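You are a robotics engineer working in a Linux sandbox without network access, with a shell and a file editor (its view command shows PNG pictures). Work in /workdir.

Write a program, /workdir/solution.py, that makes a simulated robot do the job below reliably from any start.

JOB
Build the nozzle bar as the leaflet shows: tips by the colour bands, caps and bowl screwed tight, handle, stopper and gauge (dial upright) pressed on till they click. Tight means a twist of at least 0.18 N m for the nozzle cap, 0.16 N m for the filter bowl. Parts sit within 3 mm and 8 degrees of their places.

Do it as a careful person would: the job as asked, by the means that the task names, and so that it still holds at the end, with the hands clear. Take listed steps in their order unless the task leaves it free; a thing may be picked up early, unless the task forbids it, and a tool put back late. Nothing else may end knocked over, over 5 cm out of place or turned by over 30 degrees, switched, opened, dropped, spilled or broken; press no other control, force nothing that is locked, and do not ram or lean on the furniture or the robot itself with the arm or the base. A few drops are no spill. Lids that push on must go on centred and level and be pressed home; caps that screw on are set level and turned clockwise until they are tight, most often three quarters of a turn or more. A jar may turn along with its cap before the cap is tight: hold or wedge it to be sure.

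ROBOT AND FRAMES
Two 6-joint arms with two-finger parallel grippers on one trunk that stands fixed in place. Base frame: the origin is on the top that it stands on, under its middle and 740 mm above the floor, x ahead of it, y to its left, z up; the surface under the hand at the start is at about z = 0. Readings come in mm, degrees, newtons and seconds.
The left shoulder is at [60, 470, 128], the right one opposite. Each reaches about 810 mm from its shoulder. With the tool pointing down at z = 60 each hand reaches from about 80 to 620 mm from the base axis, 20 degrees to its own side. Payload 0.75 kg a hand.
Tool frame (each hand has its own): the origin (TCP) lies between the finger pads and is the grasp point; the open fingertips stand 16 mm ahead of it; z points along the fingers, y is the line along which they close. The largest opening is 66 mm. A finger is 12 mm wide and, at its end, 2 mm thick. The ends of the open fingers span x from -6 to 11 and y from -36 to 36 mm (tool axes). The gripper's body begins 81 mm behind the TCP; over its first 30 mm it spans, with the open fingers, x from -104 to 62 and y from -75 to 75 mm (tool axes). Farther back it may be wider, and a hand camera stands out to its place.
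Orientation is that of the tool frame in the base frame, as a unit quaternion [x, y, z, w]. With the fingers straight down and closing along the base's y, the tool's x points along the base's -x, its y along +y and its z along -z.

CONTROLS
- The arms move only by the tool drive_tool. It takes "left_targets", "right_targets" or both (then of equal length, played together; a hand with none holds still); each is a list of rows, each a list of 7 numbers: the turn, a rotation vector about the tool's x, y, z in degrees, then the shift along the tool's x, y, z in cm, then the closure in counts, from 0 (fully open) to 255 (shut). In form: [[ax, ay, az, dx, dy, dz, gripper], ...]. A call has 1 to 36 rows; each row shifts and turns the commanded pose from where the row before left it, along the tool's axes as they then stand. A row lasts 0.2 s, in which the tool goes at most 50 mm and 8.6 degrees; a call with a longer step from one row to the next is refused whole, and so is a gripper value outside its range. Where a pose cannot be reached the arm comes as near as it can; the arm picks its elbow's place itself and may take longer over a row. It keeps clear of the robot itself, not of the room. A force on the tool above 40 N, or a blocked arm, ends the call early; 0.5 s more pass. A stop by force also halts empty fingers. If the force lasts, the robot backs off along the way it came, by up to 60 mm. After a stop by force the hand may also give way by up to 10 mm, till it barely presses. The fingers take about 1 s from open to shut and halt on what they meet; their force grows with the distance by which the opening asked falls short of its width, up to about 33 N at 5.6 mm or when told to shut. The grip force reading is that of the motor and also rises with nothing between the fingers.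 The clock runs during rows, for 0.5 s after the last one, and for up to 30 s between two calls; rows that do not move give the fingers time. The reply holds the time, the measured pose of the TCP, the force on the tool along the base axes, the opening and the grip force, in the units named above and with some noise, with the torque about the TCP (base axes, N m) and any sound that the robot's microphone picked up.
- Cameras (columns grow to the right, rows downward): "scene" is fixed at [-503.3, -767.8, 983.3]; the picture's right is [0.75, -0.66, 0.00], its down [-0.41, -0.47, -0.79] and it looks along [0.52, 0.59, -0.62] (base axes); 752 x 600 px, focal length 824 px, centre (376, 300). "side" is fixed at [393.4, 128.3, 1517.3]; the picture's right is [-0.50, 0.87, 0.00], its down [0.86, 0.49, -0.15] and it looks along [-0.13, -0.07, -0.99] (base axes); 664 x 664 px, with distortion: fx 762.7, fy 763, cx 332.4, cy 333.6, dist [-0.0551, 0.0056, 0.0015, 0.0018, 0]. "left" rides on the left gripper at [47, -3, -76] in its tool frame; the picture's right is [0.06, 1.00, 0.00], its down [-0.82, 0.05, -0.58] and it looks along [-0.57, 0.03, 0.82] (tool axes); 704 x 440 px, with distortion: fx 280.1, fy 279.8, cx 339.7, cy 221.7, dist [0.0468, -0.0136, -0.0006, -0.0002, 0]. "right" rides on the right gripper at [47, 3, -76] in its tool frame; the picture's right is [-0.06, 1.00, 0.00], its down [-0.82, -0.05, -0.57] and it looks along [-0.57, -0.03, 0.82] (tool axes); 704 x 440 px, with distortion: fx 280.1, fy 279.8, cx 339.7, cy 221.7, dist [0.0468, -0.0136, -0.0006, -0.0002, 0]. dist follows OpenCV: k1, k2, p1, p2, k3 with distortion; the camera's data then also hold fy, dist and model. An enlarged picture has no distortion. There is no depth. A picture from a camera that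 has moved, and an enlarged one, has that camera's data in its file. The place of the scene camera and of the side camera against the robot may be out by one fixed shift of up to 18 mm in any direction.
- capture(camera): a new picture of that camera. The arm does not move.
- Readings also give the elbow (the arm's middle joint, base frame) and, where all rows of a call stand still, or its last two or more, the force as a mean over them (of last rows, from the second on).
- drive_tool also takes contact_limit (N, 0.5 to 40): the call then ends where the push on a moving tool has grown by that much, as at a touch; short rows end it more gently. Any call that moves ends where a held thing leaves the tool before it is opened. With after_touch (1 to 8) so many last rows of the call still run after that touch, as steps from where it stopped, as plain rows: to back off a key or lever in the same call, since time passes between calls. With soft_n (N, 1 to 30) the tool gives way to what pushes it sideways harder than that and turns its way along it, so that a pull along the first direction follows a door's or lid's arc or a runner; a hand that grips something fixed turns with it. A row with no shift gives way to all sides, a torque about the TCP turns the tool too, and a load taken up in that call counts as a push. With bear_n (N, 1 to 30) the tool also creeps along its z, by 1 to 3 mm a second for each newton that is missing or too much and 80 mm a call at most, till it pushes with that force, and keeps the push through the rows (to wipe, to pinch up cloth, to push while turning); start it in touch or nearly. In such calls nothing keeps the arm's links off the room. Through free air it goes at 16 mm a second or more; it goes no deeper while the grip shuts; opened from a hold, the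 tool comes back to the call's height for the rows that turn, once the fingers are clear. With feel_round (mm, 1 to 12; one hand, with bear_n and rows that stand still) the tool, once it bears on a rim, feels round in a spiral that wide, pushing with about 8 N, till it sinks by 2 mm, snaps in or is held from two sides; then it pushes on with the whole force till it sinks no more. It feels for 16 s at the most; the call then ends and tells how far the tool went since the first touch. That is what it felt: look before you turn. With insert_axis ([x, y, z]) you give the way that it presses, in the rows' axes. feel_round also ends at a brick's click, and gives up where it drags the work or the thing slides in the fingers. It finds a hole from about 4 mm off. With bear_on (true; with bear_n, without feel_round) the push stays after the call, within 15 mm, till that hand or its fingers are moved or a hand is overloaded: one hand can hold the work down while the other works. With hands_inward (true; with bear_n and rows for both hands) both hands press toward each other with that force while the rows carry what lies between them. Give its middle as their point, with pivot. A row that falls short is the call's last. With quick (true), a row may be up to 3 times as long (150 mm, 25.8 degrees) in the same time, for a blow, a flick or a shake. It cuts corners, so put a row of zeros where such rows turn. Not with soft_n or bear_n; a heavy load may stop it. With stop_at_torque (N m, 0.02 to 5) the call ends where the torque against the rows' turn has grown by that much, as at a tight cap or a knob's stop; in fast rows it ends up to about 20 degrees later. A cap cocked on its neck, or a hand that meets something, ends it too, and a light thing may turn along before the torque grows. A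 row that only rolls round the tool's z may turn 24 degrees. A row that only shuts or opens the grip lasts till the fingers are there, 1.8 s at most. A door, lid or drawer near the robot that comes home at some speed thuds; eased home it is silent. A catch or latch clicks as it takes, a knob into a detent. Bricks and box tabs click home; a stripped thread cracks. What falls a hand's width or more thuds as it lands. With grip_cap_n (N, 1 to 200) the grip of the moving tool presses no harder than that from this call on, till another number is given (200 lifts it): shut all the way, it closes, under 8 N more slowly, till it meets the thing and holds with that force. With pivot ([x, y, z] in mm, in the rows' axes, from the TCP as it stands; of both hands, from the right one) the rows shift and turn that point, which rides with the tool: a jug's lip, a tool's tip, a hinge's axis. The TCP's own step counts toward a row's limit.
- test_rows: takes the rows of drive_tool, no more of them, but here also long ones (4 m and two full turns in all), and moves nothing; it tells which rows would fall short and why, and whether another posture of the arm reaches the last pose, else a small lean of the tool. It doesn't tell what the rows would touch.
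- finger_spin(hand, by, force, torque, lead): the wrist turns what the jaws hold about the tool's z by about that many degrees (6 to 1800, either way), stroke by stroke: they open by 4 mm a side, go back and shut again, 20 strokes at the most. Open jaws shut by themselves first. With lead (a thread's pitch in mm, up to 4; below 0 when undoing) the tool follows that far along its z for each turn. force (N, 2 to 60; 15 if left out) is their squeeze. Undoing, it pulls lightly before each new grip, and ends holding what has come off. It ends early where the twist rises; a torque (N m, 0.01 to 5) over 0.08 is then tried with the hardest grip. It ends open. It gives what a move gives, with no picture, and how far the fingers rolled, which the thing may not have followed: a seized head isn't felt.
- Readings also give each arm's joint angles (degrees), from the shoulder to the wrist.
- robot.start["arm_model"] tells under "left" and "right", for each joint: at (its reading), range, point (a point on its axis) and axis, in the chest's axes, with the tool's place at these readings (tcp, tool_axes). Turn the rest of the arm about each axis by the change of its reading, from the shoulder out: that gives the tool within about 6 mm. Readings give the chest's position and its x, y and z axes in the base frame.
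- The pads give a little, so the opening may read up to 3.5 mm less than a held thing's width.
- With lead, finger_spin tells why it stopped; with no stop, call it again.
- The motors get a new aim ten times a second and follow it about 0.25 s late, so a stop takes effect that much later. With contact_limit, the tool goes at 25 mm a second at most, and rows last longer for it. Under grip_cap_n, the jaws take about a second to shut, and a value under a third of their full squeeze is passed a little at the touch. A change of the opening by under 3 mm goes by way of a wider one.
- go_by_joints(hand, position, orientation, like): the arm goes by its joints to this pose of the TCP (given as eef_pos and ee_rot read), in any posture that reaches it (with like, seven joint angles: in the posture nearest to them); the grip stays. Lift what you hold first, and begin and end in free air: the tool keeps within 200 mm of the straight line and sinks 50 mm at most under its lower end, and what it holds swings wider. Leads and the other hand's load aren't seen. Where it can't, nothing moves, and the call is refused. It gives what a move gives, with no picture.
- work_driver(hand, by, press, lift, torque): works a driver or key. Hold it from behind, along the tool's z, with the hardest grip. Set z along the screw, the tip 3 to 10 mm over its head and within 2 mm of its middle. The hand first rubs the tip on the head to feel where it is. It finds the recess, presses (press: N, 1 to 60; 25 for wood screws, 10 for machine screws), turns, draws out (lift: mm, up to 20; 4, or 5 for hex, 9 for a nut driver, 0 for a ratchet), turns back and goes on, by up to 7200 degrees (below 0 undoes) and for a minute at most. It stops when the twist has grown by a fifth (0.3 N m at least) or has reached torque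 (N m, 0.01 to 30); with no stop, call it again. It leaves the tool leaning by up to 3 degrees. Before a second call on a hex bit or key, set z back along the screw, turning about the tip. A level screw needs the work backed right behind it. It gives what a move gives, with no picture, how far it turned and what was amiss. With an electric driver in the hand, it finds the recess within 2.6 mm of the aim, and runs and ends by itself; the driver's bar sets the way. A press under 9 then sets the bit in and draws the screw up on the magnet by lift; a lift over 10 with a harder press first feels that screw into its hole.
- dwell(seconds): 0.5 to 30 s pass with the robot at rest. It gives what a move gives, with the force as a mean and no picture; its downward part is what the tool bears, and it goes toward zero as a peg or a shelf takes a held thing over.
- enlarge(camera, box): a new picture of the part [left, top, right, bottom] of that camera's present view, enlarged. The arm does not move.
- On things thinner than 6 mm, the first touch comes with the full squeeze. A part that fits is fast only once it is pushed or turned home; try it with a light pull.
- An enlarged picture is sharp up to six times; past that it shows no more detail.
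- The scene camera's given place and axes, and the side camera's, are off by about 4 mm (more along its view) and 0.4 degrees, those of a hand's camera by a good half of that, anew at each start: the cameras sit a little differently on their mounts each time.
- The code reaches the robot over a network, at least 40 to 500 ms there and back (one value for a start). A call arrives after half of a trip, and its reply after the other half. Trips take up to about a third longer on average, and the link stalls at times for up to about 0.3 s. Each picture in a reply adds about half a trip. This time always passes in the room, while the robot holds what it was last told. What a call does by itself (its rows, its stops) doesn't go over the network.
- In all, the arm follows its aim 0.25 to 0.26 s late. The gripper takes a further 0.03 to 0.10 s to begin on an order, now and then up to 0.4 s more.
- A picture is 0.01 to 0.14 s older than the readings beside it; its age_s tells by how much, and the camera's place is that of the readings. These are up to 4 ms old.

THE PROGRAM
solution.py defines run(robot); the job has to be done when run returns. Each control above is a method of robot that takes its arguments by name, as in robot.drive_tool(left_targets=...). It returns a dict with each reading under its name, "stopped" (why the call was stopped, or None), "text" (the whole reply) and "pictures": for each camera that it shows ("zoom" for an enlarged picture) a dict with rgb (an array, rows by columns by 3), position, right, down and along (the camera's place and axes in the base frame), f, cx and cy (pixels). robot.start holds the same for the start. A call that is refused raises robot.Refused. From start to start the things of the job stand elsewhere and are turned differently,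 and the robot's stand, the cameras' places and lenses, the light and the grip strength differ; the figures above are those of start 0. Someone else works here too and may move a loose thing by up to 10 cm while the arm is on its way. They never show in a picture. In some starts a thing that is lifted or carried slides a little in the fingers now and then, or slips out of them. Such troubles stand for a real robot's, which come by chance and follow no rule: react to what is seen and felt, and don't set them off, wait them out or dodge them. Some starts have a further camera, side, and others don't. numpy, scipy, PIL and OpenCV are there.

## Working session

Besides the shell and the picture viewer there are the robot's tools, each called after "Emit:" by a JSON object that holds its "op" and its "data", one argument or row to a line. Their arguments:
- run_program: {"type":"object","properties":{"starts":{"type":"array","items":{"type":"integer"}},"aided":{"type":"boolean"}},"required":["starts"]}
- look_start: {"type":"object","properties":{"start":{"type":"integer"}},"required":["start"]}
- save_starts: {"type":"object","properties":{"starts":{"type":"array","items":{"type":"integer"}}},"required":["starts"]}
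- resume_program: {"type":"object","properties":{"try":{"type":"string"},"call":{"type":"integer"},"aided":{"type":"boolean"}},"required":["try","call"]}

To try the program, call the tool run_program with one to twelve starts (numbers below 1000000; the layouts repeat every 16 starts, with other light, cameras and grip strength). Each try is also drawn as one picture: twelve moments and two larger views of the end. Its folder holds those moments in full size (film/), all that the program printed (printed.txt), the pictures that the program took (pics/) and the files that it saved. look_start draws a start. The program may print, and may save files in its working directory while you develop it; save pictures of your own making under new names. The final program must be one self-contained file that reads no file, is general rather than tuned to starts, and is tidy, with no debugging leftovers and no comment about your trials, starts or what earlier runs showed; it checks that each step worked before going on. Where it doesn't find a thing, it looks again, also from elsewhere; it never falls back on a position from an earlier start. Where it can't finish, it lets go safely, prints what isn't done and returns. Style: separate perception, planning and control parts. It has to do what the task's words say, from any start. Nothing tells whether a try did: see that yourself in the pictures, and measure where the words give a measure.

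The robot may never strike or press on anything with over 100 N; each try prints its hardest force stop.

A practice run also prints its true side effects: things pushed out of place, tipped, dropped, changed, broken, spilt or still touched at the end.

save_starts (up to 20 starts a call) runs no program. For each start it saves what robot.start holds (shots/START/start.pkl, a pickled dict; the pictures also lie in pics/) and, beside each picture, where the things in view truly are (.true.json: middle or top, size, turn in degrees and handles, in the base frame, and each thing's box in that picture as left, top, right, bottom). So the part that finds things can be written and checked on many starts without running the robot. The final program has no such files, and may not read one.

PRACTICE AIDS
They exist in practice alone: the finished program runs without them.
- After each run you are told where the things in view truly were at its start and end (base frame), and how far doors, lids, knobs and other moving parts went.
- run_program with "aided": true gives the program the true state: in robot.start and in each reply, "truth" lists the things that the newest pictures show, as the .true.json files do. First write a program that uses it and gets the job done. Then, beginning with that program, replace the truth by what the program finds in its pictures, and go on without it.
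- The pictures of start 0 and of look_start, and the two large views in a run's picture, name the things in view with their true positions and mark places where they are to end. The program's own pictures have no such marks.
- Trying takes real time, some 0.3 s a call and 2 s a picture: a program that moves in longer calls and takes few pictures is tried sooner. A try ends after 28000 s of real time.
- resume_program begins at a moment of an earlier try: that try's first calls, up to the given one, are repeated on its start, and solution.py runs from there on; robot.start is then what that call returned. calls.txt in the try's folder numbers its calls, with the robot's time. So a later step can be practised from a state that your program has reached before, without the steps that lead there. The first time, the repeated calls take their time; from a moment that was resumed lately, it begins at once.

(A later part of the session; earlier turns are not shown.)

```bash
cd /workdir && cat src/60_linkage* src/65_planner*
```

```text
# ======================================================================================
# Planning: an arm's kinematics
# ======================================================================================

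JOINT_RANGE = np.array([(-170, 170), (-100, 66), (21, 172), (-170, 170), (12, 122), (-170, 170)]) * DEG
UPPER_ARM, FOREARM, HAND, ELBOW_BEND = 305.85, 300.0, 199.75, 11.227 * DEG


class Linkage:
    """Six joints: waist, shoulder, elbow, forearm roll, wrist and tool roll."""

    def __init__(self, shoulder, mirrored):
        self.shoulder = np.array(shoulder, float)
        self.signs = np.array([-1, 1, 1, -1, 1, -1]) if mirrored else np.ones(6)

    def frames(self, angles):
        """A point on each joint's axis, that axis, and the tool's pose."""
        waist, shoulder, elbow, twist, wrist, roll = angles * self.signs
        plane = rot(EZ * waist)
        bend = self.shoulder + plane @ rot(EY * (shoulder + ELBOW_BEND))[:, 2] * UPPER_ARM
        fore = plane @ rot(EY * (shoulder + elbow)) @ rot(EZ * twist)
        centre = bend + fore[:, 2] * FOREARM
        R = fore @ rot(EY * wrist) @ rot(EZ * roll)
        points = np.array([self.shoulder, self.shoulder, bend, centre, centre, centre])
        axes = np.array([EZ, plane[:, 1], plane[:, 1], fore[:, 2], fore[:, 1], R[:, 2]])
        return points, axes * self.signs[:, None], frame(centre + R[:, 2] * HAND, R)

    def pose(self, angles):
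        return self.frames(angles)[2]

    def jacobian(self, angles):
        """The small change of the tool's pose, in its own axes, for each joint."""
        points, axes, T = self.frames(angles)
        return np.c_[np.cross(axes, T[:3, 3] - points) @ T[:3, :3], axes @ T[:3, :3]].T

    def friction(self, angles):
        """How far each joint trails its command; the shoulder does so the more, the farther it reaches."""
        lever = np.linalg.norm((self.frames(angles)[0][2:4].mean(0) - self.shoulder)[:2])
        return np.array([0.24, 0.13 + lever / 660, 0.4, 0.15, 0.09, 0.12]) * DEG

    def meets_itself(self, angles):
        """Whether the gripper's body comes too near the shoulder."""
        body = carry(self.pose(angles), [(0, y, -97) for y in (-30, 0, 30)])
        return np.linalg.norm(body - self.shoulder + 14 * EZ, axis=1).min() < 143

    def angles(self, T):
        """The angles for a pose of the tool, elbow up; out of reach, those of the stretched arm."""
        way = T[:3, 3] - T[:3, 2] * HAND - self.shoulder
        out, span = np.hypot(*way[:2]), np.linalg.norm(way)
        cosine = (UPPER_ARM ** 2 + span ** 2 - FOREARM ** 2) / (2 * UPPER_ARM * span)
        upper = np.arctan2(out, way[2]) - np.arccos(np.clip(cosine, -1, 1))
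        fore = np.arctan2(out - UPPER_ARM * np.sin(upper), way[2] - UPPER_ARM * np.cos(upper))
        M = (rot(EZ * heading(way)) @ rot(EY * fore)).T @ T[:3, :3]
        return self.signs * [heading(way), upper - ELBOW_BEND, fore - upper + ELBOW_BEND, heading(M[:, 2]),
                             np.arccos(np.clip(M[2, 2], -1, 1)), np.arctan2(M[2, 1], -M[2, 0])]


def within_range(angles, spare=0):
    return bool(((angles >= JOINT_RANGE[:, 0] + spare) & (angles <= JOINT_RANGE[:, 1] - spare)).all())


# ======================================================================================
# Planning: grasps, places and routes
# ======================================================================================

PITCHES = np.array([0, 2, 4, 6, 9, 13, 18, 24, 31, 38, 45, 52]) * DEG
TURNS = np.arange(24) * 15 * DEG
DETOUR_COST = 7.0
CARRY_HEIGHTS = (75, 105, 135, 180, 240)

# Balls (x, y, z, radius) that cover the gripper's body, its camera and the wrist.
BODY_BALLS = np.array([*[(x, y, -97, 19) for x in (-18, 18) for y in (-60, -30, 0, 30, 60)],
                       *[(x, y, -98, 19) for x in (-88, -62, -40, 46) for y in (-14, 14)],
                       (55, 0, -92, 24), (-78, 0, -118, 28), (48, 0, -120, 26),
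                       (0, 0, -135, 44), (0, 0, -170, 42), (0, 0, -200, 44)], float)


@functools.lru_cache(maxsize=64)
def empty_hand(opening):
    """Balls in the tool's axes that cover the hand."""
    sections = np.array([(z, *xs, *ys) for z, xs, ys in FINGER_BULK])[::-1]
    levels = [[np.interp(z, sections[:, 0], column) for column in sections.T] for z in np.linspace(8, -64, 8)]
    points = [(x, side * (opening / 2 + y), z) for z, x0, x1, *ys in [(PAD_END, *PAD_XS, 0, 2), *levels]
              for x in np.linspace(x0, x1, 4) for y in ys for side in (-1, 1)]
    return np.vstack([np.c_[points, np.zeros(len(points))], BODY_BALLS])


class Obstacles:
    def __init__(self, scene):
        self.solids, self.scene = scene, [(solid, inverse(T)) for solid, T in scene]
        self.middles = np.array([carry(T, solid.middle) for solid, T in scene])
        self.reaches = np.array([solid.reach for solid, _ in scene])

    def gap(self, points, radii, enough=30.0):
        """The least gap between balls and these solids or the table."""
        least = min(enough, (points[:, 2] - radii).min())
        near = cdist(self.middles, points) - self.reaches[:, None] - radii < least
        for number in np.flatnonzero(near.any(1)):
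            solid, T = self.scene[number]
            least = min(least, (solid.distance(carry(T, points[near[number]])) - radii[near[number]]).min())
        return least

    def hand_gap(self, tool, balls, enough=30.0):
        return self.gap(carry(tool, balls[:, :3]), balls[:, 3], enough)

    def arm_gap(self, arm, angles, balls):
        joints, _, tool = arm.linkage.frames(angles + arm.offsets)
        forearm = carry(arm.base, np.linspace(joints[2], joints[3], 7)[:-1])
        return min(self.hand_gap(arm.base @ tool, balls), self.gap(forearm, np.full(6, 40.0)))


def outward(arm, point):
    return unit((point - carry(arm.base, arm.linkage.shoulder)) * (1, 1, 0))


def near_robot(arms, point):
    """By how much a point on the table lies within the ring round the trunk or a pedestal in which the
    controller may hold a hand back."""
    return max(0, *(ring - np.linalg.norm((point - carry(arm.base, middle))[:2])
                    for arm in arms for middle, ring in ((arm.linkage.shoulder, 190), ((0, 0, 0), 150))))


def within_reach(arm, tool):
    """The pose, leaned about its origin as little as brings it within the arm's reach; or None."""
    hinge = np.cross(outward(arm, tool[:3, 3]), EZ)
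    for lean in sorted(np.arange(-40, 41, 2) * DEG, key=abs):
        leaned = frame(tool[:3, 3], rot(hinge * lean) @ tool[:3, :3])
        if within_range(arm.angles_for(leaned), np.array([0, 0, 3, 0, 0, 0]) * DEG):
            return leaned
    return None


def joint_cost(arm, tool):
    """How awkward a pose is for an arm's joints; infinite if they can't take it with room to spare."""
    angles = arm.angles_for(tool)
    if not within_range(angles, np.array([5, 3, 0, 15, 4, 10]) * DEG) or arm.linkage.meets_itself(angles):
        return np.inf
    stretch = max(0, 53 * DEG - angles[2]) / (17 * DEG)
    return stretch ** 2 + 0.5 * abs(angles[3]) + 0.25 * abs(angles[5] - arm.angles[5])


def crowding(obstacles, tool, balls, ways_out):
    """How cramped a hand is at a pose and on its ways out; infinite if it doesn't fit."""
    if obstacles.hand_gap(tool, balls, 0) < -0.5:
        return np.inf
    gap = min(obstacles.hand_gap(pose, balls, 10) for pose in (lifted(tool, 8), *ways_out))
    return (10 - gap) ** 2 / 14 if gap > 0 else np.inf


def lean(hold):
    """The angle between the fingers and the way in which the held part goes on."""
    return angle_between(hold[:3, 2], -EZ)


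def between_fingers(hold, kind):
    """A part's pose in the tool's axes once the fingers have centred and squared it."""
    axis = hold[:3, 2]
    by_ends = abs(axis[1]) > 0.7
    pinch = kind.middle if by_ends else kind.pinch * EZ
    R = swing(axis, axis * ((0, 1, 0) if by_ends else (1, 0, 1))) @ hold[:3, :3]
    return frame(carry(hold, pinch) * (1, 0, 1) - R @ pinch, R)


def pinching(part, pinch, R, width, deeper):
    """The tool's pose, turned as R, with a point of a part between the pads. It is drawn back as far
    as the part's flange and the table ask; also tells how deep the point then lies in the pads."""
    tool = frame(pinch - R @ part.kind.pad + deeper * R[:, 2], R)
    ends, axis = grid(PAD_XS, (-width / 2 - 4, width / 2 + 4), [PAD_END]), part.pose[:3, 2]
    tool[:3, 3] += axis * max(part.kind.deepest - ((carry(tool, ends) - part.pose[:3, 3]) @ axis).min(), 0)
    tool[2, 3] -= min(carry(tool, ends)[:, 2].min(), 0)
    return tool, PAD_END - (pinch - tool[:3, 3]) @ R[:, 2]


def way_cost(arms, start, end):
    """A rough cost of taking a part from one point to another: high if no one arm reaches both."""
    spans = [[np.linalg.norm((point - arm.linkage.shoulder)[:2]) for point in (start, end)] for arm in arms]
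    return min(DETOUR_COST, *(max(first - 550, 0) / 25 + max(last - 550, 0) / 20 for first, last in spans)
               ) + np.linalg.norm(end - start) / 500


@dataclass
class Grasp:
    """A way to grip a part: its pose in the tool's axes, its width, and the opening to come with."""
    arm: "Arm"
    hold: np.ndarray
    width: float
    opening: float
    cost: float
    score: float = 0.0  # the best with which the held part's outline has been matched

    def tool(self, pose):
        return pose @ inverse(self.hold)


@dataclass
class Placing:
    """A pose to bring a held part to: in its socket, or else on the table."""
    pose: np.ndarray
    in_socket: bool
    cost: float


def closing_lines(arm, part):
    """The directions along which the fingers can close on a part, with its width, a cost, and the
    point between the fingers."""
    kind, R = part.kind, part.pose[:3, :3]
    if kind is HANDLE:
        lines = [(R @ rot(EZ * turn * DEG) @ (way * EX), kind.width, abs(turn) / 15)
                 for turn in (0, -12, 12) for way in (-1, 1)] + [(way * R[:, 1], HANDLE_SPAN, 2) for way in (-1, 1)]
    else:
        level = abs(R[2, 2]) > np.cos(12 * DEG)
        first = unit(np.cross(R[:, 2], outward(arm, part.middle) if level else EZ))
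        lines = [(rot(R[:, 2] * turn) @ first, kind.width, 0) for turn in TURNS]
    lines = [(*line, carry(part.pose, kind.pinch * EZ)) for line in lines]
    lines += [(way * R[:, 2], kind.height, 3, part.middle) for way in (-1, 1)]
    awkward = outward(arm, part.middle) * near_robot([arm], part.middle) / 15
    return [(line, width, cost + 4 * abs(line[2]) + abs(line @ awkward), pinch)
            for line, width, cost, pinch in lines if abs(line[2]) < 0.55]


class Planner:
    def __init__(self, world, arms):
        self.world, self.arms = world, arms
        self.failures = []  # arms and poses of the tool at which a grip or a look went wrong
        self.barred = []  # arms and poses of the tool that the controller doesn't allow

    def obstacles(self, without=None):
        return Obstacles(self.world.solids(without))

    # ----- gripping

    def mistrust(self, arm, tool):
        def count(entries, distance):
            return sum(other is arm and np.linalg.norm(change(pose, tool) * (1, 1, 1, 50, 50, 50)) < distance
                       for other, pose in entries)

        return np.inf if count(self.barred, 10) else 6 * count(self.failures, 30)

    def grasps(self, part, obstacles, pitches=PITCHES, deeper=0):
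        """For each arm and each lean of the fingers, the best ways to grip a part; cheapest first."""
        kind, found = part.kind, {}
        for arm in self.arms:
            for (closing, width, cost, pinch), pitch in itertools.product(closing_lines(arm, part),
                                                                          np.unique(np.r_[-pitches, pitches])):
                along = rot(closing * pitch) @ unit(closing * closing[2] - EZ)
                tool, bite = pinching(part, pinch, np.c_[np.cross(closing, along), closing, along], width, deeper)
                hold = inverse(tool) @ part.pose
                if bite < 0.8 or kind in TIPS.values() and lean(hold) > 100 * DEG:
                    continue
                key = (arm.hand, width, round(np.arctan2(hold[0, 2], -hold[2, 2]) / DEG),
                       round(heading(hold[1, :3]) / DEG) if kind.turns else 0)
                cost += lean(hold) / (12 * DEG) + abs(pitch) / (30 * DEG) + max(3 - bite, 0)
                cost += joint_cost(arm, tool) + self.mistrust(arm, tool)
                for spare, extra in ((15, 0), (8, 1.5)):
                    if cost + extra < (found[key].cost if key in found else np.inf):
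                        opening = min(width + spare, FULL_OPENING)
                        total = cost + extra + crowding(obstacles, tool, empty_hand(opening),
                                                        (backed(tool, 22), backed(tool, 50)))
                        if total < (found[key].cost if key in found else np.inf):
                            found[key] = Grasp(arm, hold, width, opening, total)
        return sorted(found.values(), key=lambda grasp: grasp.cost)

    # ----- placing

    def best_turn(self, grasp, kind, pose, turns, rise, obstacles):
        """Of these turns about a part's axis, given with a cost, the best one to bring it to a pose."""
        balls, best = empty_hand(min(grasp.width + 8, FULL_OPENING)), (np.inf, None)
        for turn, extra in turns:
            turned = pose @ frame(R=rot(EZ * turn))
            tool = grasp.tool(turned)
            cost = extra + (np.pi - tilt(tool)) / (30 * DEG)
            if cost < best[0]:
                cost += max(joint_cost(grasp.arm, tool), joint_cost(grasp.arm, lifted(tool, rise)))
            if cost < best[0]:
                cost += crowding(obstacles, lifted(tool, 2), balls, (lifted(tool, rise + 15), backed(tool, 35)))
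            if cost < best[0]:
                best = (cost, turned)
        return best

    def free_turns(self, grasp, pose):
        """All turns about a part's axis, counted from one at which the fingers close level and across the arm."""
        across = np.cross(pose[:3, 2], outward(grasp.arm, pose[:3, 3]) if abs(pose[2, 2]) > 0.9 else EZ)
        return heading(across @ pose[:3, :3]) - heading(grasp.hold[1, :3]) + TURNS

    def seating(self, grasp, step, obstacles, turn_known=True):
        """The best way to bring a held part to its socket; a wrong way round costs another grip."""
        kind = step.kind
        pose = self.world.bar @ frame((0, step.y, step.rest))
        if lean(grasp.hold) > 75 * DEG:
            return None
        keyed = kind.turns and turn_known
        turns = [(2 * np.pi * k / kind.turns, 0) for k in range(kind.turns if keyed else 0)]
        turns += [(turn, 5 if keyed else 0.7 * abs(np.sin(turn + heading(grasp.hold[1, :3]) - np.pi / 2)))
                  for turn in self.free_turns(grasp, pose)]
        cost, pose = self.best_turn(grasp, kind, pose, turns, step.entry + 4 - step.rest, obstacles)
        cost += max(lean(grasp.hold) / (10 * DEG) - 2, 0) ** 2
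        return Placing(pose, True, cost) if cost < np.inf else None

    def direct(self, part, step, obstacles, seatings, pitches=PITCHES):
        """The cheapest grasp that takes a part straight to its socket, and the cost in all."""
        best = (np.inf, None)
        for grasp in self.grasps(part, obstacles, pitches):
            if grasp.cost < best[0]:
                key = (grasp.arm.hand, grasp.width, *np.round(grasp.hold[:3, 2 - 2 * bool(part.kind.turns):3], 2).ravel())
                if key not in seatings:
                    seatings[key] = self.seating(grasp, step, obstacles, part.turn_known)
                if seatings[key] and grasp.cost + seatings[key].cost < best[0]:
                    best = (grasp.cost + seatings[key].cost, grasp)
        return best

    def roomy_spots(self, kind, obstacles):
        """Free spots on the table: some that both arms reach, and one that is handy for each."""
        points = grid(np.arange(110, 470, 20), np.arange(-300, 301, 20), [0])
        room = distance_to(obstacles.solids, points + 10 * EZ) - kind.reach
        spans = np.array([np.linalg.norm((points - carry(arm.base, arm.linkage.shoulder))[:, :2], axis=1)
                          for arm in self.arms])
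        cramped = np.where(room > 14, np.maximum(60 - room, 0) / 12, np.inf)
        cramped += np.maximum(170 - np.linalg.norm(points, axis=1), 0) / 20
        spots = []
        for span, count in ((spans.max(0), 4), *((span, 1) for span in spans)):
            cost = cramped + ((span - 380) / 110) ** 2
            for _ in range(count):
                spots.append(points[cost.argmin()])
                cost[np.linalg.norm(points - spots[-1], axis=1) < 45] = np.inf
        return spots

    def has_room(self, grasp, kind, pose):
        """Whether a held part and the opened hand keep clear of all else at a pose on the table."""
        obstacles = self.obstacles()
        return (distance_to(obstacles.solids, carry(pose, kind.corners)).min() > 5
                and obstacles.hand_gap(lifted(grasp.tool(pose), 5), empty_hand(min(grasp.width + 8, FULL_OPENING))) > 0)

    def stopovers(self, step, obstacles):
        """Poses on the table for a part, with what the rest of its way costs: standing ones, then leaning
        ones, from which it can go to its socket; then any that leave more room."""
        kind, seatings = step.kind, {}
        spots = self.roomy_spots(kind, obstacles)

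        def poses(tilt_deg):
            turns = TURNS[::2] if tilt_deg % 180 else TURNS[:12:3] if kind is HANDLE else [0]
            return [frame(spot) @ kind.resting(tilt_deg, turn) for spot in spots for turn in turns]

        for tilt_deg, pitches in ((0, PITCHES[[0, 2, 4, 6]]), (kind.tilts[1], PITCHES[6:])):
            costs = [(self.direct(Part(kind, pose), step, obstacles, seatings, pitches)[0], pose)
                     for pose in poses(tilt_deg)]
            yield sorted((entry for entry in costs if entry[0] < np.inf), key=lambda entry: entry[0])
        yield [(3 * DETOUR_COST + tilt_deg / 5, pose) for tilt_deg in sorted(kind.tilts) for pose in poses(tilt_deg)]

    def setting_down(self, grasp, kind, stopovers, obstacles):
        """The best of these stopovers to bring a held part to."""
        best = None
        for onward, pose in stopovers:
            if best and onward + DETOUR_COST >= best.cost:
                break
            turns = (0, np.pi) if kind is HANDLE else self.free_turns(grasp, pose)
            cost, pose = self.best_turn(grasp, kind, pose, [(turn, 0) for turn in turns], 15, obstacles)
            if cost + onward + DETOUR_COST < (best.cost if best else np.inf):
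                best = Placing(pose, False, cost + onward + DETOUR_COST)
        return best

    def choose_grasp(self, part, step):
        """The grasp with which a part's way to its socket begins, or None."""
        obstacles = self.obstacles(part)
        cost, best = self.direct(part, step, obstacles, {})
        if cost > DETOUR_COST + 3:
            grasps = self.grasps(part, obstacles)
            for stopovers in self.stopovers(step, obstacles) if grasps else ():
                for grasp in grasps:
                    if stopovers and grasp.cost + DETOUR_COST + stopovers[0][0] < cost:
                        placing = self.setting_down(grasp, part.kind, stopovers, obstacles)
                        if placing and grasp.cost + placing.cost < cost:
                            cost, best = grasp.cost + placing.cost, grasp
                if best:
                    break
        return best

    def choose_placing(self, grasp, step, turn_known, socket=True):
        """Where to take a part that is in the hand, or None."""
        obstacles = self.obstacles()
        best = self.seating(grasp, step, obstacles, turn_known) if socket else None
        if not best or best.cost > DETOUR_COST + 3:
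            for stopovers in self.stopovers(step, obstacles):
                options = [best, self.setting_down(grasp, step.kind, stopovers, obstacles)]
                best = min(filter(None, options), key=lambda placing: placing.cost, default=None)
                if best:
                    break
        return best

    def stroke(self, arm, part, opening):
        """The least and the most roll of the longest stroke with which a hand can turn a part."""
        obstacles, balls, ends = self.obstacles(part), empty_hand(opening), []
        for way in (-1, 1):
            turn = 0
            while (abs(arm.roll + turn + way * 10 * DEG) < 160 * DEG
                   and obstacles.hand_gap(arm.tool @ frame(R=rot(EZ * (turn + way * 10 * DEG))), balls) > 3):
                turn += way * 10 * DEG
            ends.append(arm.roll + turn)
        length = min(ends[1] - ends[0], 150 * DEG)
        least = np.clip(arm.roll - length / 2, ends[0], ends[1] - length)
        return least, least + length

    # ----- looking and travelling

    def vantage(self, point, distance, arms=None, away_from=None):
        """An arm and a pose from which its camera sees a point, by choice from another side."""
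        obstacles, balls, best = self.obstacles(), empty_hand(FULL_OPENING), (np.inf, None, None)
        scene = self.world.solids(loose=False)
        for arm, turn, slant in itertools.product(arms or self.arms, TURNS[::2], (0, 15, 30, 45)):
            hinge = np.cross(outward(arm, point), EZ)
            R = rot(hinge * slant * DEG) @ rot(EZ * turn) @ np.diag([-1, 1, -1])
            tool = frame(point - R @ (20 - 0.25 * distance, 0, distance), R)
            sight = point - carry(tool, arm.mount[:3, 3])
            cost = slant / 15 + joint_cost(arm, tool) + self.mistrust(arm, tool)
            cost += 0 if away_from is None else 6 * unit(sight) @ away_from
            if cost < best[0] and obstacles.hand_gap(tool, balls) > 24:
                cost += 3 * (cast(scene, point - sight, unit(sight)[None])[0][0] < np.linalg.norm(sight) - 30)
                best = min(best, (cost, arm, tool), key=lambda option: option[0])
        return best[1:]

    def route(self, arm, goal, load=None):
        """A path to a pose: up, over and down, no higher than it needs to be; or None."""
        obstacles, balls = self.obstacles(), empty_hand(round(arm.opening))
        if load:
            balls = np.vstack([balls, np.c_[carry(load.pose, load.kind.corners), 0 * load.kind.corners[:, 0]]])
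        ends = (arm.tool, goal)
        bottoms = [(carry(T, balls[:, :3])[:, 2] - balls[:, 3]).min() for T in ends]
        wanted = min(obstacles.hand_gap(T, balls, 14) for T in ends) - 3
        best = (-np.inf, None)
        for height, tucked in itertools.product(CARRY_HEIGHTS, (False, True)):
            up, over = (within_reach(arm, lifted(T, max(height - bottom, 0))) for T, bottom in zip(ends, bottoms))
            if up is None or over is None:
                continue
            corners = [arm.angles_for(up), arm.angles_for(over)]
            if tucked:
                middle = arm.pose((corners[0] + corners[1]) / 2)
                span = np.linalg.norm((middle[:3, 3] - carry(arm.base, arm.linkage.shoulder))[:2])
                middle = within_reach(arm, frame(outward(arm, middle[:3, 3]) * (330 - span)) @ middle)
                if middle is None:
                    continue
                corners.insert(1, arm.angles_for(middle))
            sweep = [angles for a, b in zip(corners, corners[1:])
                     for angles in np.linspace(a, b, int(np.abs(b - a).max() / (3 * DEG)) + 2)[1:]]
            climb, descent = arm.line(up), arm.line(goal, over)
            lowest = min((carry(arm.pose(angles), balls[:, :3])[:, 2] - balls[:, 3]).min() for angles in sweep)
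            short = np.linalg.norm(change(up, over) * (1, 1, 1, 60, 60, 60)) < 30
            spare = min(min(obstacles.arm_gap(arm, angles, balls) for angles in sweep) - (wanted if short else 16),
                        min(obstacles.arm_gap(arm, angles, balls) for angles in (climb + descent)[::2]) - wanted,
                        lowest - 65)
            if spare > best[0]:
                best = (spare, climb + sweep + descent)
            if spare >= 0:
                break
        return best[1] if best[0] > -10 else None
```

```bash
cd /workdir && cat src/70_arm* src/75_crew* src/78_turner*
```

```text
# ======================================================================================
# Control: one arm and its camera
# ======================================================================================

class Setback(Exception):
    """Something didn't go as planned; the step is begun again from what is seen then."""


# How far each joint may hang in its gears.
GEAR_PLAY = np.array([0.3, 0.2, 0.2, 0.3, 0.3, 0.4]) * DEG
FULL_GRIP = 200


def closure_for(opening):
    return int(round(255 * (1 - np.clip(opening / FULL_OPENING, 0, 1))))


def row_for(step, closure):
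    return [*map(float, step[3:] / DEG), *map(float, step[:3] / 10), closure]


class Arm:
    """An arm with what is known of its true place: the base's pose in the world, an offset for each
    joint's reading, and the camera's mount. Its paths are lists of joint readings."""

    def __init__(self, robot, hand):
        self.robot, self.hand = robot, hand
        start = robot.start
        shoulder = np.add(start["chest position"], start["arm_model"][hand]["point"][1])
        self.linkage = Linkage(shoulder.round(), hand == "left")
        self.base, self.offsets = np.eye(4), np.zeros(6)
        self.doubt = np.diag(np.r_[np.diag(spread((15, 15, 2), (0.1, 0.1, 1))),
                                   (np.array([1.5, 1.5, 1.5, 3, 3, 3]) * DEG) ** 2])
        self.trail, self.closure, self.latched = np.zeros(6), 0, False
        self.note(start)
        self.lens = View(start["pictures"][hand])
        self.mount = inverse(self.linkage.pose(self.angles)) @ self.lens.camera

    def note(self, reply):
        """Takes in a reply's readings; the tool's pose sharpens those of the joints."""
        self.reply = reply
        angles = np.delete(self.read("joint angles"), 2) * DEG
        told = frame(self.read("eef_pos"), Rotation.from_quat(self.read("ee_rot")).as_matrix())
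        slopes, weights = self.linkage.jacobian(angles), np.linalg.inv(spread(0.1, 0.04))
        self.angles = angles + np.linalg.solve(slopes.T @ weights @ slopes + np.eye(6) / (0.03 * DEG) ** 2,
                                               slopes.T @ weights @ change(self.linkage.pose(angles), told))
        self.opening = float(self.read("opening"))
        return self.listen(reply)

    def listen(self, reply):
        """Notes a catch that snaps in or pops out again."""
        for sound in re.findall("snap|pop", " ".join(re.findall("heard.*", reply.get("text", "")))):
            self.latched = sound == "snap"
        return reply

    def read(self, name):
        return np.array(self.reply[f"{self.hand}_{name}"], float)

    @property
    def push(self):
        """The force with which the tool bears down on something."""
        return self.read("contact_force")[2]

    # ----- where it is

    def pose(self, angles):
        return self.base @ self.linkage.pose(angles + self.offsets)

    def angles_for(self, tool):
        return self.linkage.angles(inverse(self.base) @ tool) - self.offsets

    @property
    def tool(self):
        return self.pose(self.angles)

    @property
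    def camera(self):
        return self.tool @ self.mount

    def slopes(self, thing):
        """How a thing's pose, as the camera sees it, changes with the base's pose and the offsets."""
        joints = adjoint(inverse(thing) @ self.tool) @ self.linkage.jacobian(self.angles + self.offsets)
        return -np.c_[adjoint(inverse(thing) @ self.base), joints]

    def looseness(self, thing):
        """The covariance of a thing's pose in the camera's axes that no calibration removes."""
        joints = self.slopes(thing)[:, 6:] * GEAR_PLAY
        lever = adjoint(inverse(thing) @ self.camera)
        return joints @ joints.T + lever @ spread(0.5, 0.25) @ lever.T

    def uncertainty(self, thing):
        slopes = self.slopes(thing)
        return slopes @ self.doubt @ slopes.T + self.looseness(thing)

    def calibrate(self, thing, found):
        """Learns from a fit of a thing whose pose in the world is known."""
        slopes = self.slopes(thing)
        noise = self.looseness(thing) + found.covariance
        gain = self.doubt @ slopes.T @ np.linalg.inv(slopes @ self.doubt @ slopes.T + noise)
        step = gain @ change(thing, found.pose)
        self.base, self.offsets = self.base @ nudge(step[:6]), self.offsets + step[6:]
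        self.doubt = self.doubt - gain @ slopes @ self.doubt

    # ----- looking

    def view(self, picture):
        view = View(picture, self.lens.table)
        view.camera, view.riders = self.camera, placed(finger_solids(self.opening, *FINGER_BULK), inverse(self.mount))
        return view

    def picture(self):
        self.lens = self.view(self.listen(self.robot.capture(camera=self.hand))["pictures"][self.hand])
        return self.lens

    def close_up(self, points, zoom=2.0):
        """An enlarged picture about the middle of some points in the world."""
        self.lens.camera = self.camera
        pixels = self.lens.pixels(points)
        half = self.lens.size / zoom / 2
        middle = np.clip((pixels.min(0) + pixels.max(0)) / 2, half, self.lens.size - half)
        reply = self.robot.enlarge(camera=self.hand, box=[int(v) for v in (*middle - half, *middle + half)])
        return self.view(self.listen(reply)["pictures"]["zoom"])

    def find_mount(self):
        """Measures where the camera sits on the hand, from a picture of the fingers."""
        self.open_to(30)
        view = self.close_up([carry(self.tool, (4, 0, 8))], 3)
        view.riders = []
        found = fit(view, finger_solids(self.opening, *FINGER_OUTLINE), self.tool, spread(2.5, 0.2))
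        if found.score > 0.1:
            self.mount[:3, 3] = carry(inverse(found.pose), view.eye)
        self.open_to(FULL_OPENING)

    # ----- moving

    def call(self, control, **arguments):
        try:
            return self.note(control(**arguments))
        except self.robot.Refused as refusal:
            raise Setback(str(refusal)) from refusal

    def drive(self, rows, **options):
        return self.call(self.robot.drive_tool, **{f"{self.hand}_targets": rows}, **options)

    def rest(self, count):
        return [[0, 0, 0, 0, 0, 0, self.closure]] * count

    def rows(self, path, stride):
        """Rows along a path that lead each joint by its friction, and the lead they end with."""
        corners = np.array([self.angles, *path])
        lengths = [max(np.linalg.norm(step[:3]) / stride, np.linalg.norm(step[3:]) / (stride * 0.17 * DEG), 1e-6)
                   for step in (change(self.linkage.pose(a), self.linkage.pose(b)) for a, b in zip(corners, path))]
        marks = np.r_[0, np.cumsum(lengths)]
        count = max(int(np.ceil(marks[-1])), 1) + (2 if marks[-1] > 2 else 0)
        pace = np.cumsum(np.minimum(np.minimum(np.arange(1, count + 1), np.arange(count, 0, -1)), 3))
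        way = np.array([np.interp(pace / pace[-1] * marks[-1], marks, joint) for joint in corners.T]).T
        rows, trail, last, friction = [], self.trail, self.angles, self.linkage.friction(path[-1])
        command = self.linkage.pose(last + trail)
        for angles in way:
            moving = np.abs(angles - last) > 0.15 * friction
            trail, last = np.where(moving, np.sign(angles - last) * friction, trail), np.where(moving, angles, last)
            step = change(command, self.linkage.pose(last + trail))
            command = command @ nudge(step)
            rows.append(row_for(step, self.closure))
        return rows, trail

    def follow(self, path, stride=35.0, **options):
        """Goes along a path, at most a stride in a row; tells why it was stopped, if it was."""
        rows, trail = self.rows(path, stride)
        short = np.abs(path[-1] - self.angles).max() < 2 * DEG
        rows += self.rest(1)
        for first in range(0, len(rows), 36):
            stopped = self.drive(rows[first:first + 36], **options)["stopped"]
            if stopped:
                self.trail = np.zeros(6)
                return stopped
        friction = self.linkage.friction(self.angles)
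        self.trail = np.clip(trail + path[-1] - self.angles, -friction, friction) if short else trail
        return None

    def line(self, goal, start=None):
        """The straight path to a pose."""
        start = self.tool if start is None else start
        step = change(start, goal)
        count = int(np.linalg.norm(step[:3]) / 8 + np.linalg.norm(step[3:]) / (3 * DEG)) + 1
        return [self.angles_for(blend(start, goal, (k + 1) / count)) for k in range(count)]

    def glide(self, goal, stride):
        """Goes straight to a pose, leaning the tool if it is out of reach otherwise."""
        goal = within_reach(self, goal)
        if goal is None:
            raise Setback("a pose is out of reach")
        return self.follow(self.line(goal), stride)

    def can_reach(self, poses, opening):
        """Whether the controller would take the hand through these poses to the last one."""
        told = [self.linkage.pose(angles) for angles in (self.angles, *map(self.angles_for, poses))]
        rows = [row_for(change(a, b), closure_for(opening)) for a, b in zip(told, told[1:])]
        return f"row {len(rows)}:" not in self.robot.test_rows(**{f"{self.hand}_targets": rows})["text"]

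    def swing_to(self, goal):
        """Goes to a pose by the joints, high over the table."""
        self.follow(np.linspace(self.angles, self.angles_for(goal), 8)[1:])

    def miss(self, goal, point):
        return carry(goal, point) - carry(self.tool, point)

    def trim(self, goal, point, upward):
        """Moves a point of the tool to its goal by few joints: sideways by the wrist, upward by the shoulder."""
        tool, joints = self.tool, [1, 3, 4, 5] if upward else [3, 4, 5]
        slopes = adjoint(frame(R=tool[:3, :3]) @ frame(-np.asarray(point))) @ self.linkage.jacobian(
            self.angles + self.offsets)[:, joints]
        wanted = np.r_[self.miss(goal, point), rotvec(goal[:3, :3] @ tool[:3, :3].T)]
        weights, angles = np.array([1, 1, upward, 5, 5, 5]), self.angles.copy()
        angles[joints] += np.linalg.lstsq(slopes * weights[:, None], wanted * weights, rcond=None)[0]
        return self.follow([angles], 10.0)

    def settle(self, goal, point=(0, 0, 0), sideways=0.7, upward=1.5, most_push=None):
        """Brings a point of the tool to where it lies at the goal, against the joints' friction,
        unless the tool comes to bear on something."""
        most_push = self.push + 9 if most_push is None else most_push
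        for _ in range(6):
            miss = self.miss(goal, point)
            askew = np.linalg.norm(change(self.tool, goal)[3:])
            if self.push > most_push and miss[2] < 0:
                return
            if np.hypot(*miss[:2]) > 3.5 or abs(miss[2]) > 6 or askew > 2 * DEG:
                stopped = self.follow(self.line(goal), 12.0)
            elif np.hypot(*miss[:2]) > sideways or abs(miss[2]) > upward:
                stopped = self.trim(goal, point, abs(miss[2]) > upward)
            else:
                return
            if stopped:
                raise Setback(stopped)

    def shift(self, way, count, **options):
        """Shifts the command by a vector of the world, whether or not the tool can follow."""
        step = way @ self.tool[:3, :3] / count / 10
        return self.drive([[0, 0, 0, *map(float, step), self.closure]] * count + self.rest(2), **options)["stopped"]

    def feel_in(self, way):
        """Presses a held part on its socket's rim and feels round for the hole."""
        self.drive(self.rest(3), bear_n=4, feel_round=4, insert_axis=[float(v) for v in way @ self.tool[:3, :3]])
        self.trail = np.zeros(6)

    @property
    def roll(self):
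        """The last joint's angle, counted about the tool's z."""
        return self.angles[5] * self.linkage.signs[5]

    @property
    def twist(self):
        """The torque with which the hand turns about the tool's z."""
        return -self.read("wrist_torque") @ self.tool[:3, 2]

    def roll_by(self, angle, opening, pitch=0.0, **options):
        """Sets the fingers, then rolls the tool along a thread of this pitch; tells how far it went."""
        count, before = int(abs(angle) / (22 * DEG)) + 1, self.roll
        first, self.closure = closure_for(opening) != self.closure, closure_for(opening)
        row = [0, 0, float(angle / count / DEG), 0, 0, float(pitch * angle / count / (20 * np.pi)), self.closure]
        if self.drive(self.rest(first) + [row] * count + self.rest(1), **options)["stopped"]:
            self.trail = np.zeros(6)
        return self.roll - before

    def open_to(self, width):
        if closure_for(width) != self.closure:
            self.closure = closure_for(width)
            self.drive(self.rest(1), grip_cap_n=FULL_GRIP)

    def grip(self):
        self.closure = 255
        self.drive(self.rest(2), grip_cap_n=FULL_GRIP)


# ======================================================================================
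# Control: getting about and looking about
# ======================================================================================

def side_of(arm):
    return 1 if arm.hand == "left" else -1


def own_side(arm, x, y, z, turn_deg=0):
    """A pose with the fingers straight down, given for the left arm and mirrored for the right."""
    return frame((x, y * side_of(arm), z), rot(EZ * turn_deg * DEG * side_of(arm)) @ np.diag([-1, 1, -1]))


def parking(arm):
    return own_side(arm, 290, 440, 260)


class Crew:
    """Both arms with what they know of the table: they get about and look about, one at a time."""

    def __init__(self, robot):
        self.robot = robot
        self.arms = [Arm(robot, hand) for hand in ("left", "right")]
        self.cameras = [name for name in ("scene", "side") if name in robot.start["pictures"]]
        self.world = World()
        self.planner = Planner(self.world, self.arms)

    # ----- getting about

    def travel(self, arm, goal, load=None):
        for other in self.arms:
            if other is not arm:
                self.park(other)
        self.move(arm, goal, load)

    def park(self, arm):
        if np.linalg.norm(arm.miss(parking(arm), (0, 0, 0))) > 60:
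            self.move(arm, parking(arm))

    def move(self, arm, goal, load=None):
        goal = within_reach(arm, goal)
        path = None if goal is None else self.planner.route(arm, goal, load)
        if path is None:
            raise Setback("no clear way for the arm")
        stopped = arm.follow(path)
        if stopped:
            raise Setback(stopped)

    # ----- the survey

    def fixed_views(self):
        return [View(self.robot.capture(camera=name)["pictures"][name]) for name in self.cameras]

    def survey(self):
        """Finds the bar, the rack and the leaflet, and calibrates both arms on the bar."""
        for arm in self.arms:
            arm.swing_to(parking(arm))
            arm.find_mount()
        fixed_views, world = self.fixed_views(), self.world
        world.spot_bar(fixed_views)
        views = [self.first_sight(arm) for arm in self.arms]
        world.spot_furniture(fixed_views + views)
        for arm in self.arms:
            for y, z, turn in ((110, 170, -60), (200, 160, 90)):
                for x in (-20, -70, -120):
                    with contextlib.suppress(Setback):
                        self.travel(arm, world.bar @ own_side(arm, x, y, z, turn))
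                        views.append(self.calibrated_picture(arm))
                        break
        world.base = blend(*(arm.base for arm in self.arms), 0.5)
        world.fit_furniture(views)
        for view in views[len(self.arms):]:
            world.take_stock(view)

    def first_sight(self, arm):
        """Looks at the bar from high up and calibrates on it; if need be, spots it anew from there."""
        world = self.world
        for anew, (x, y, turn) in itertools.product((False, True), ((220, 200, -10), (160, 300, -35), (300, 330, -60))):
            arm.swing_to(own_side(arm, x, y, 250, turn))
            view = arm.picture()
            if anew and arm is self.arms[0]:
                world.spot_bar([view])
            found = fit_about(view, world.bar_model, world.bar, arm.uncertainty(world.bar), 35)
            if found.score > (0.38 if anew else 0.3) and found.count > 100:
                arm.calibrate(world.bar, found)
                view.camera = arm.camera
                arm.swing_to(parking(arm))
                return view
        raise Setback("the bar can't be found")

    def calibrated_picture(self, arm):
        """A wide picture; if it shows enough of the bar, the arm is calibrated on it."""
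        view = arm.picture()
        found = self.world.fit_bar(view, arm.uncertainty(self.world.bar))
        if found.score > 0.3 and found.count > 150:
            arm.calibrate(self.world.bar, found)
            view.camera = arm.camera
        return view

    # ----- finding parts

    def look_at(self, point, distance, away_from=None):
        """Takes stock about a point, if an arm can look there."""
        arm, tool = self.planner.vantage(np.asarray(point, float), distance, away_from=away_from)
        if arm:
            self.travel(arm, tool)
            arm.open_to(FULL_OPENING)
            self.world.take_stock(self.calibrated_picture(arm))

    def search(self, enough, near=None, thorough=False):
        """Looks over the table until enough is found; a thorough search looks closer, from two sides."""
        xs, ys = (60, 200, 340, 480, 620), np.arange(540, -541, -180)
        if not thorough:
            xs, ys = (130, 330, 530), (470, 200, -200, -470)
        points = [np.array([x, y, 0.0]) for number, y in enumerate(ys) for x in xs[::1 if number % 2 else -1]]
        if near is not None:
            points.sort(key=lambda point: np.linalg.norm(point - near))
        obstacles = Obstacles(self.world.furniture)
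        for away_from in (EX, -EX) if thorough else (None,):
            for point in points:
                if enough():
                    return
                if obstacles.gap(np.array([point + 20 * EZ]), np.zeros(1)) > -15:
                    with contextlib.suppress(Setback):
                        self.look_at(point, 150 if thorough else 200, away_from)

    def examine(self, arm, part):
        """Looks closely at a part that is expected under the hand; what is found takes its place."""
        world = self.world
        view = arm.close_up([part.middle])
        if world.in_pocket(part) and pocket_is_filled(view, world.rack, world.solids(part)) is not False:
            return part
        world.forget(part)
        kinds = [kind for kind in KINDS if kind.paint == part.kind.paint]
        found = recognise(view, view.pixels(part.middle), kinds, world.solids(), world.rack, closely=True)
        if found:
            read_dial(view, found)
            world.loose.append(found)
        else:
            world.mirages.append(part)
        return found

    def pinpoint(self, arm, part):
        """The pose of a part just under the fingers, as this arm sees it."""
        world = self.world
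        view = arm.close_up([part.middle])
        if world.in_pocket(part):
            found = fit(view, RACK, world.rack, arm.uncertainty(world.rack), part.solids)
            found.pose = found.pose @ STOPPER_POCKET
        else:
            found = refit(view, part, world.solids(part), 4 if part in world.fitted else 3)
        if found.score < 0.15 or np.linalg.norm(carry(found.pose, part.kind.middle) - part.middle) > 11:
            raise Setback(f"the {part.kind.name} has moved")
        return found.pose


# ======================================================================================
# Control: screwing
# ======================================================================================

THREAD_PITCH = 2.0
TIGHT_TWIST, LEAST_TWIST = 0.28, 0.2  # N m beyond the wrist's friction: aimed at, and accepted if the pads slip
# Width times squeeze, in N mm, at which the pads slip before a thread is strained.
RUNNING_CLUTCH, TIGHTENING_CLUTCH = 640.0, 950.0


class Turner:
    """Turns a part on its thread in strokes between two rolls of the wrist, and counts the angle."""

    def __init__(self, arm, width, stroke, wound):
        self.arm, self.width, self.wound = arm, width, wound
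        self.first, self.last = stroke
        self.drags, self.start = [0.09], (arm.tool, arm.roll, wound)

    def go_back(self, roll):
        """Rolls the open fingers back, and brings them to the height to which the part has sunk."""
        arm, (tool, first_roll, first_wound) = self.arm, self.start
        arm.roll_by(roll - arm.roll, self.width + 9, grip_cap_n=FULL_GRIP)
        sunk = np.clip(THREAD_PITCH * (self.wound - first_wound) / (2 * np.pi), -6, 6)
        arm.settle(lifted(tool, -sunk) @ frame(R=rot(EZ * (arm.roll - first_roll))), sideways=2.5, upward=3.5)

    def turn(self, angle, **options):
        self.wound += self.arm.roll_by(angle, 0, THREAD_PITCH, **options)
        if self.arm.opening < self.width - 7:
            raise Setback("the fingers have lost the part")

    @property
    def twist(self):
        return self.arm.twist - np.median(self.drags)

    def undo(self):
        while self.wound > -np.pi:
            self.go_back(self.last)
            self.turn(self.first - self.last)
            if self.arm.reply["stopped"]:
                raise Setback("the part won't come undone")
        self.wound = 0

    def screw_on(self, most):
        """Runs the part on with a light grip and tightens it where it resists; tells whether it is tight."""
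        for _ in range(int(most / (self.last - self.first)) + 1):
            self.go_back(self.first)
            self.turn(self.last - self.first, grip_cap_n=RUNNING_CLUTCH / self.width, stop_at_torque=0.1)
            if not self.arm.reply["stopped"] and self.twist < 0.12:
                self.drags.append(self.arm.twist)
            elif self.tighten():
                return True
        return False

    def tighten(self):
        self.go_back(self.first)
        twists = []
        while len(twists) < 28 and self.arm.roll < self.last:
            self.turn(2.5 * DEG, grip_cap_n=TIGHTENING_CLUTCH / self.width)
            twists.append(self.twist)
            if len(twists) > 2 and np.mean(twists[-3:]) > TIGHT_TWIST:
                return True
            if len(twists) > 9 and np.mean(twists[-4:]) < 0.06:
                return False
        return np.mean(twists[-6:]) > LEAST_TWIST
```

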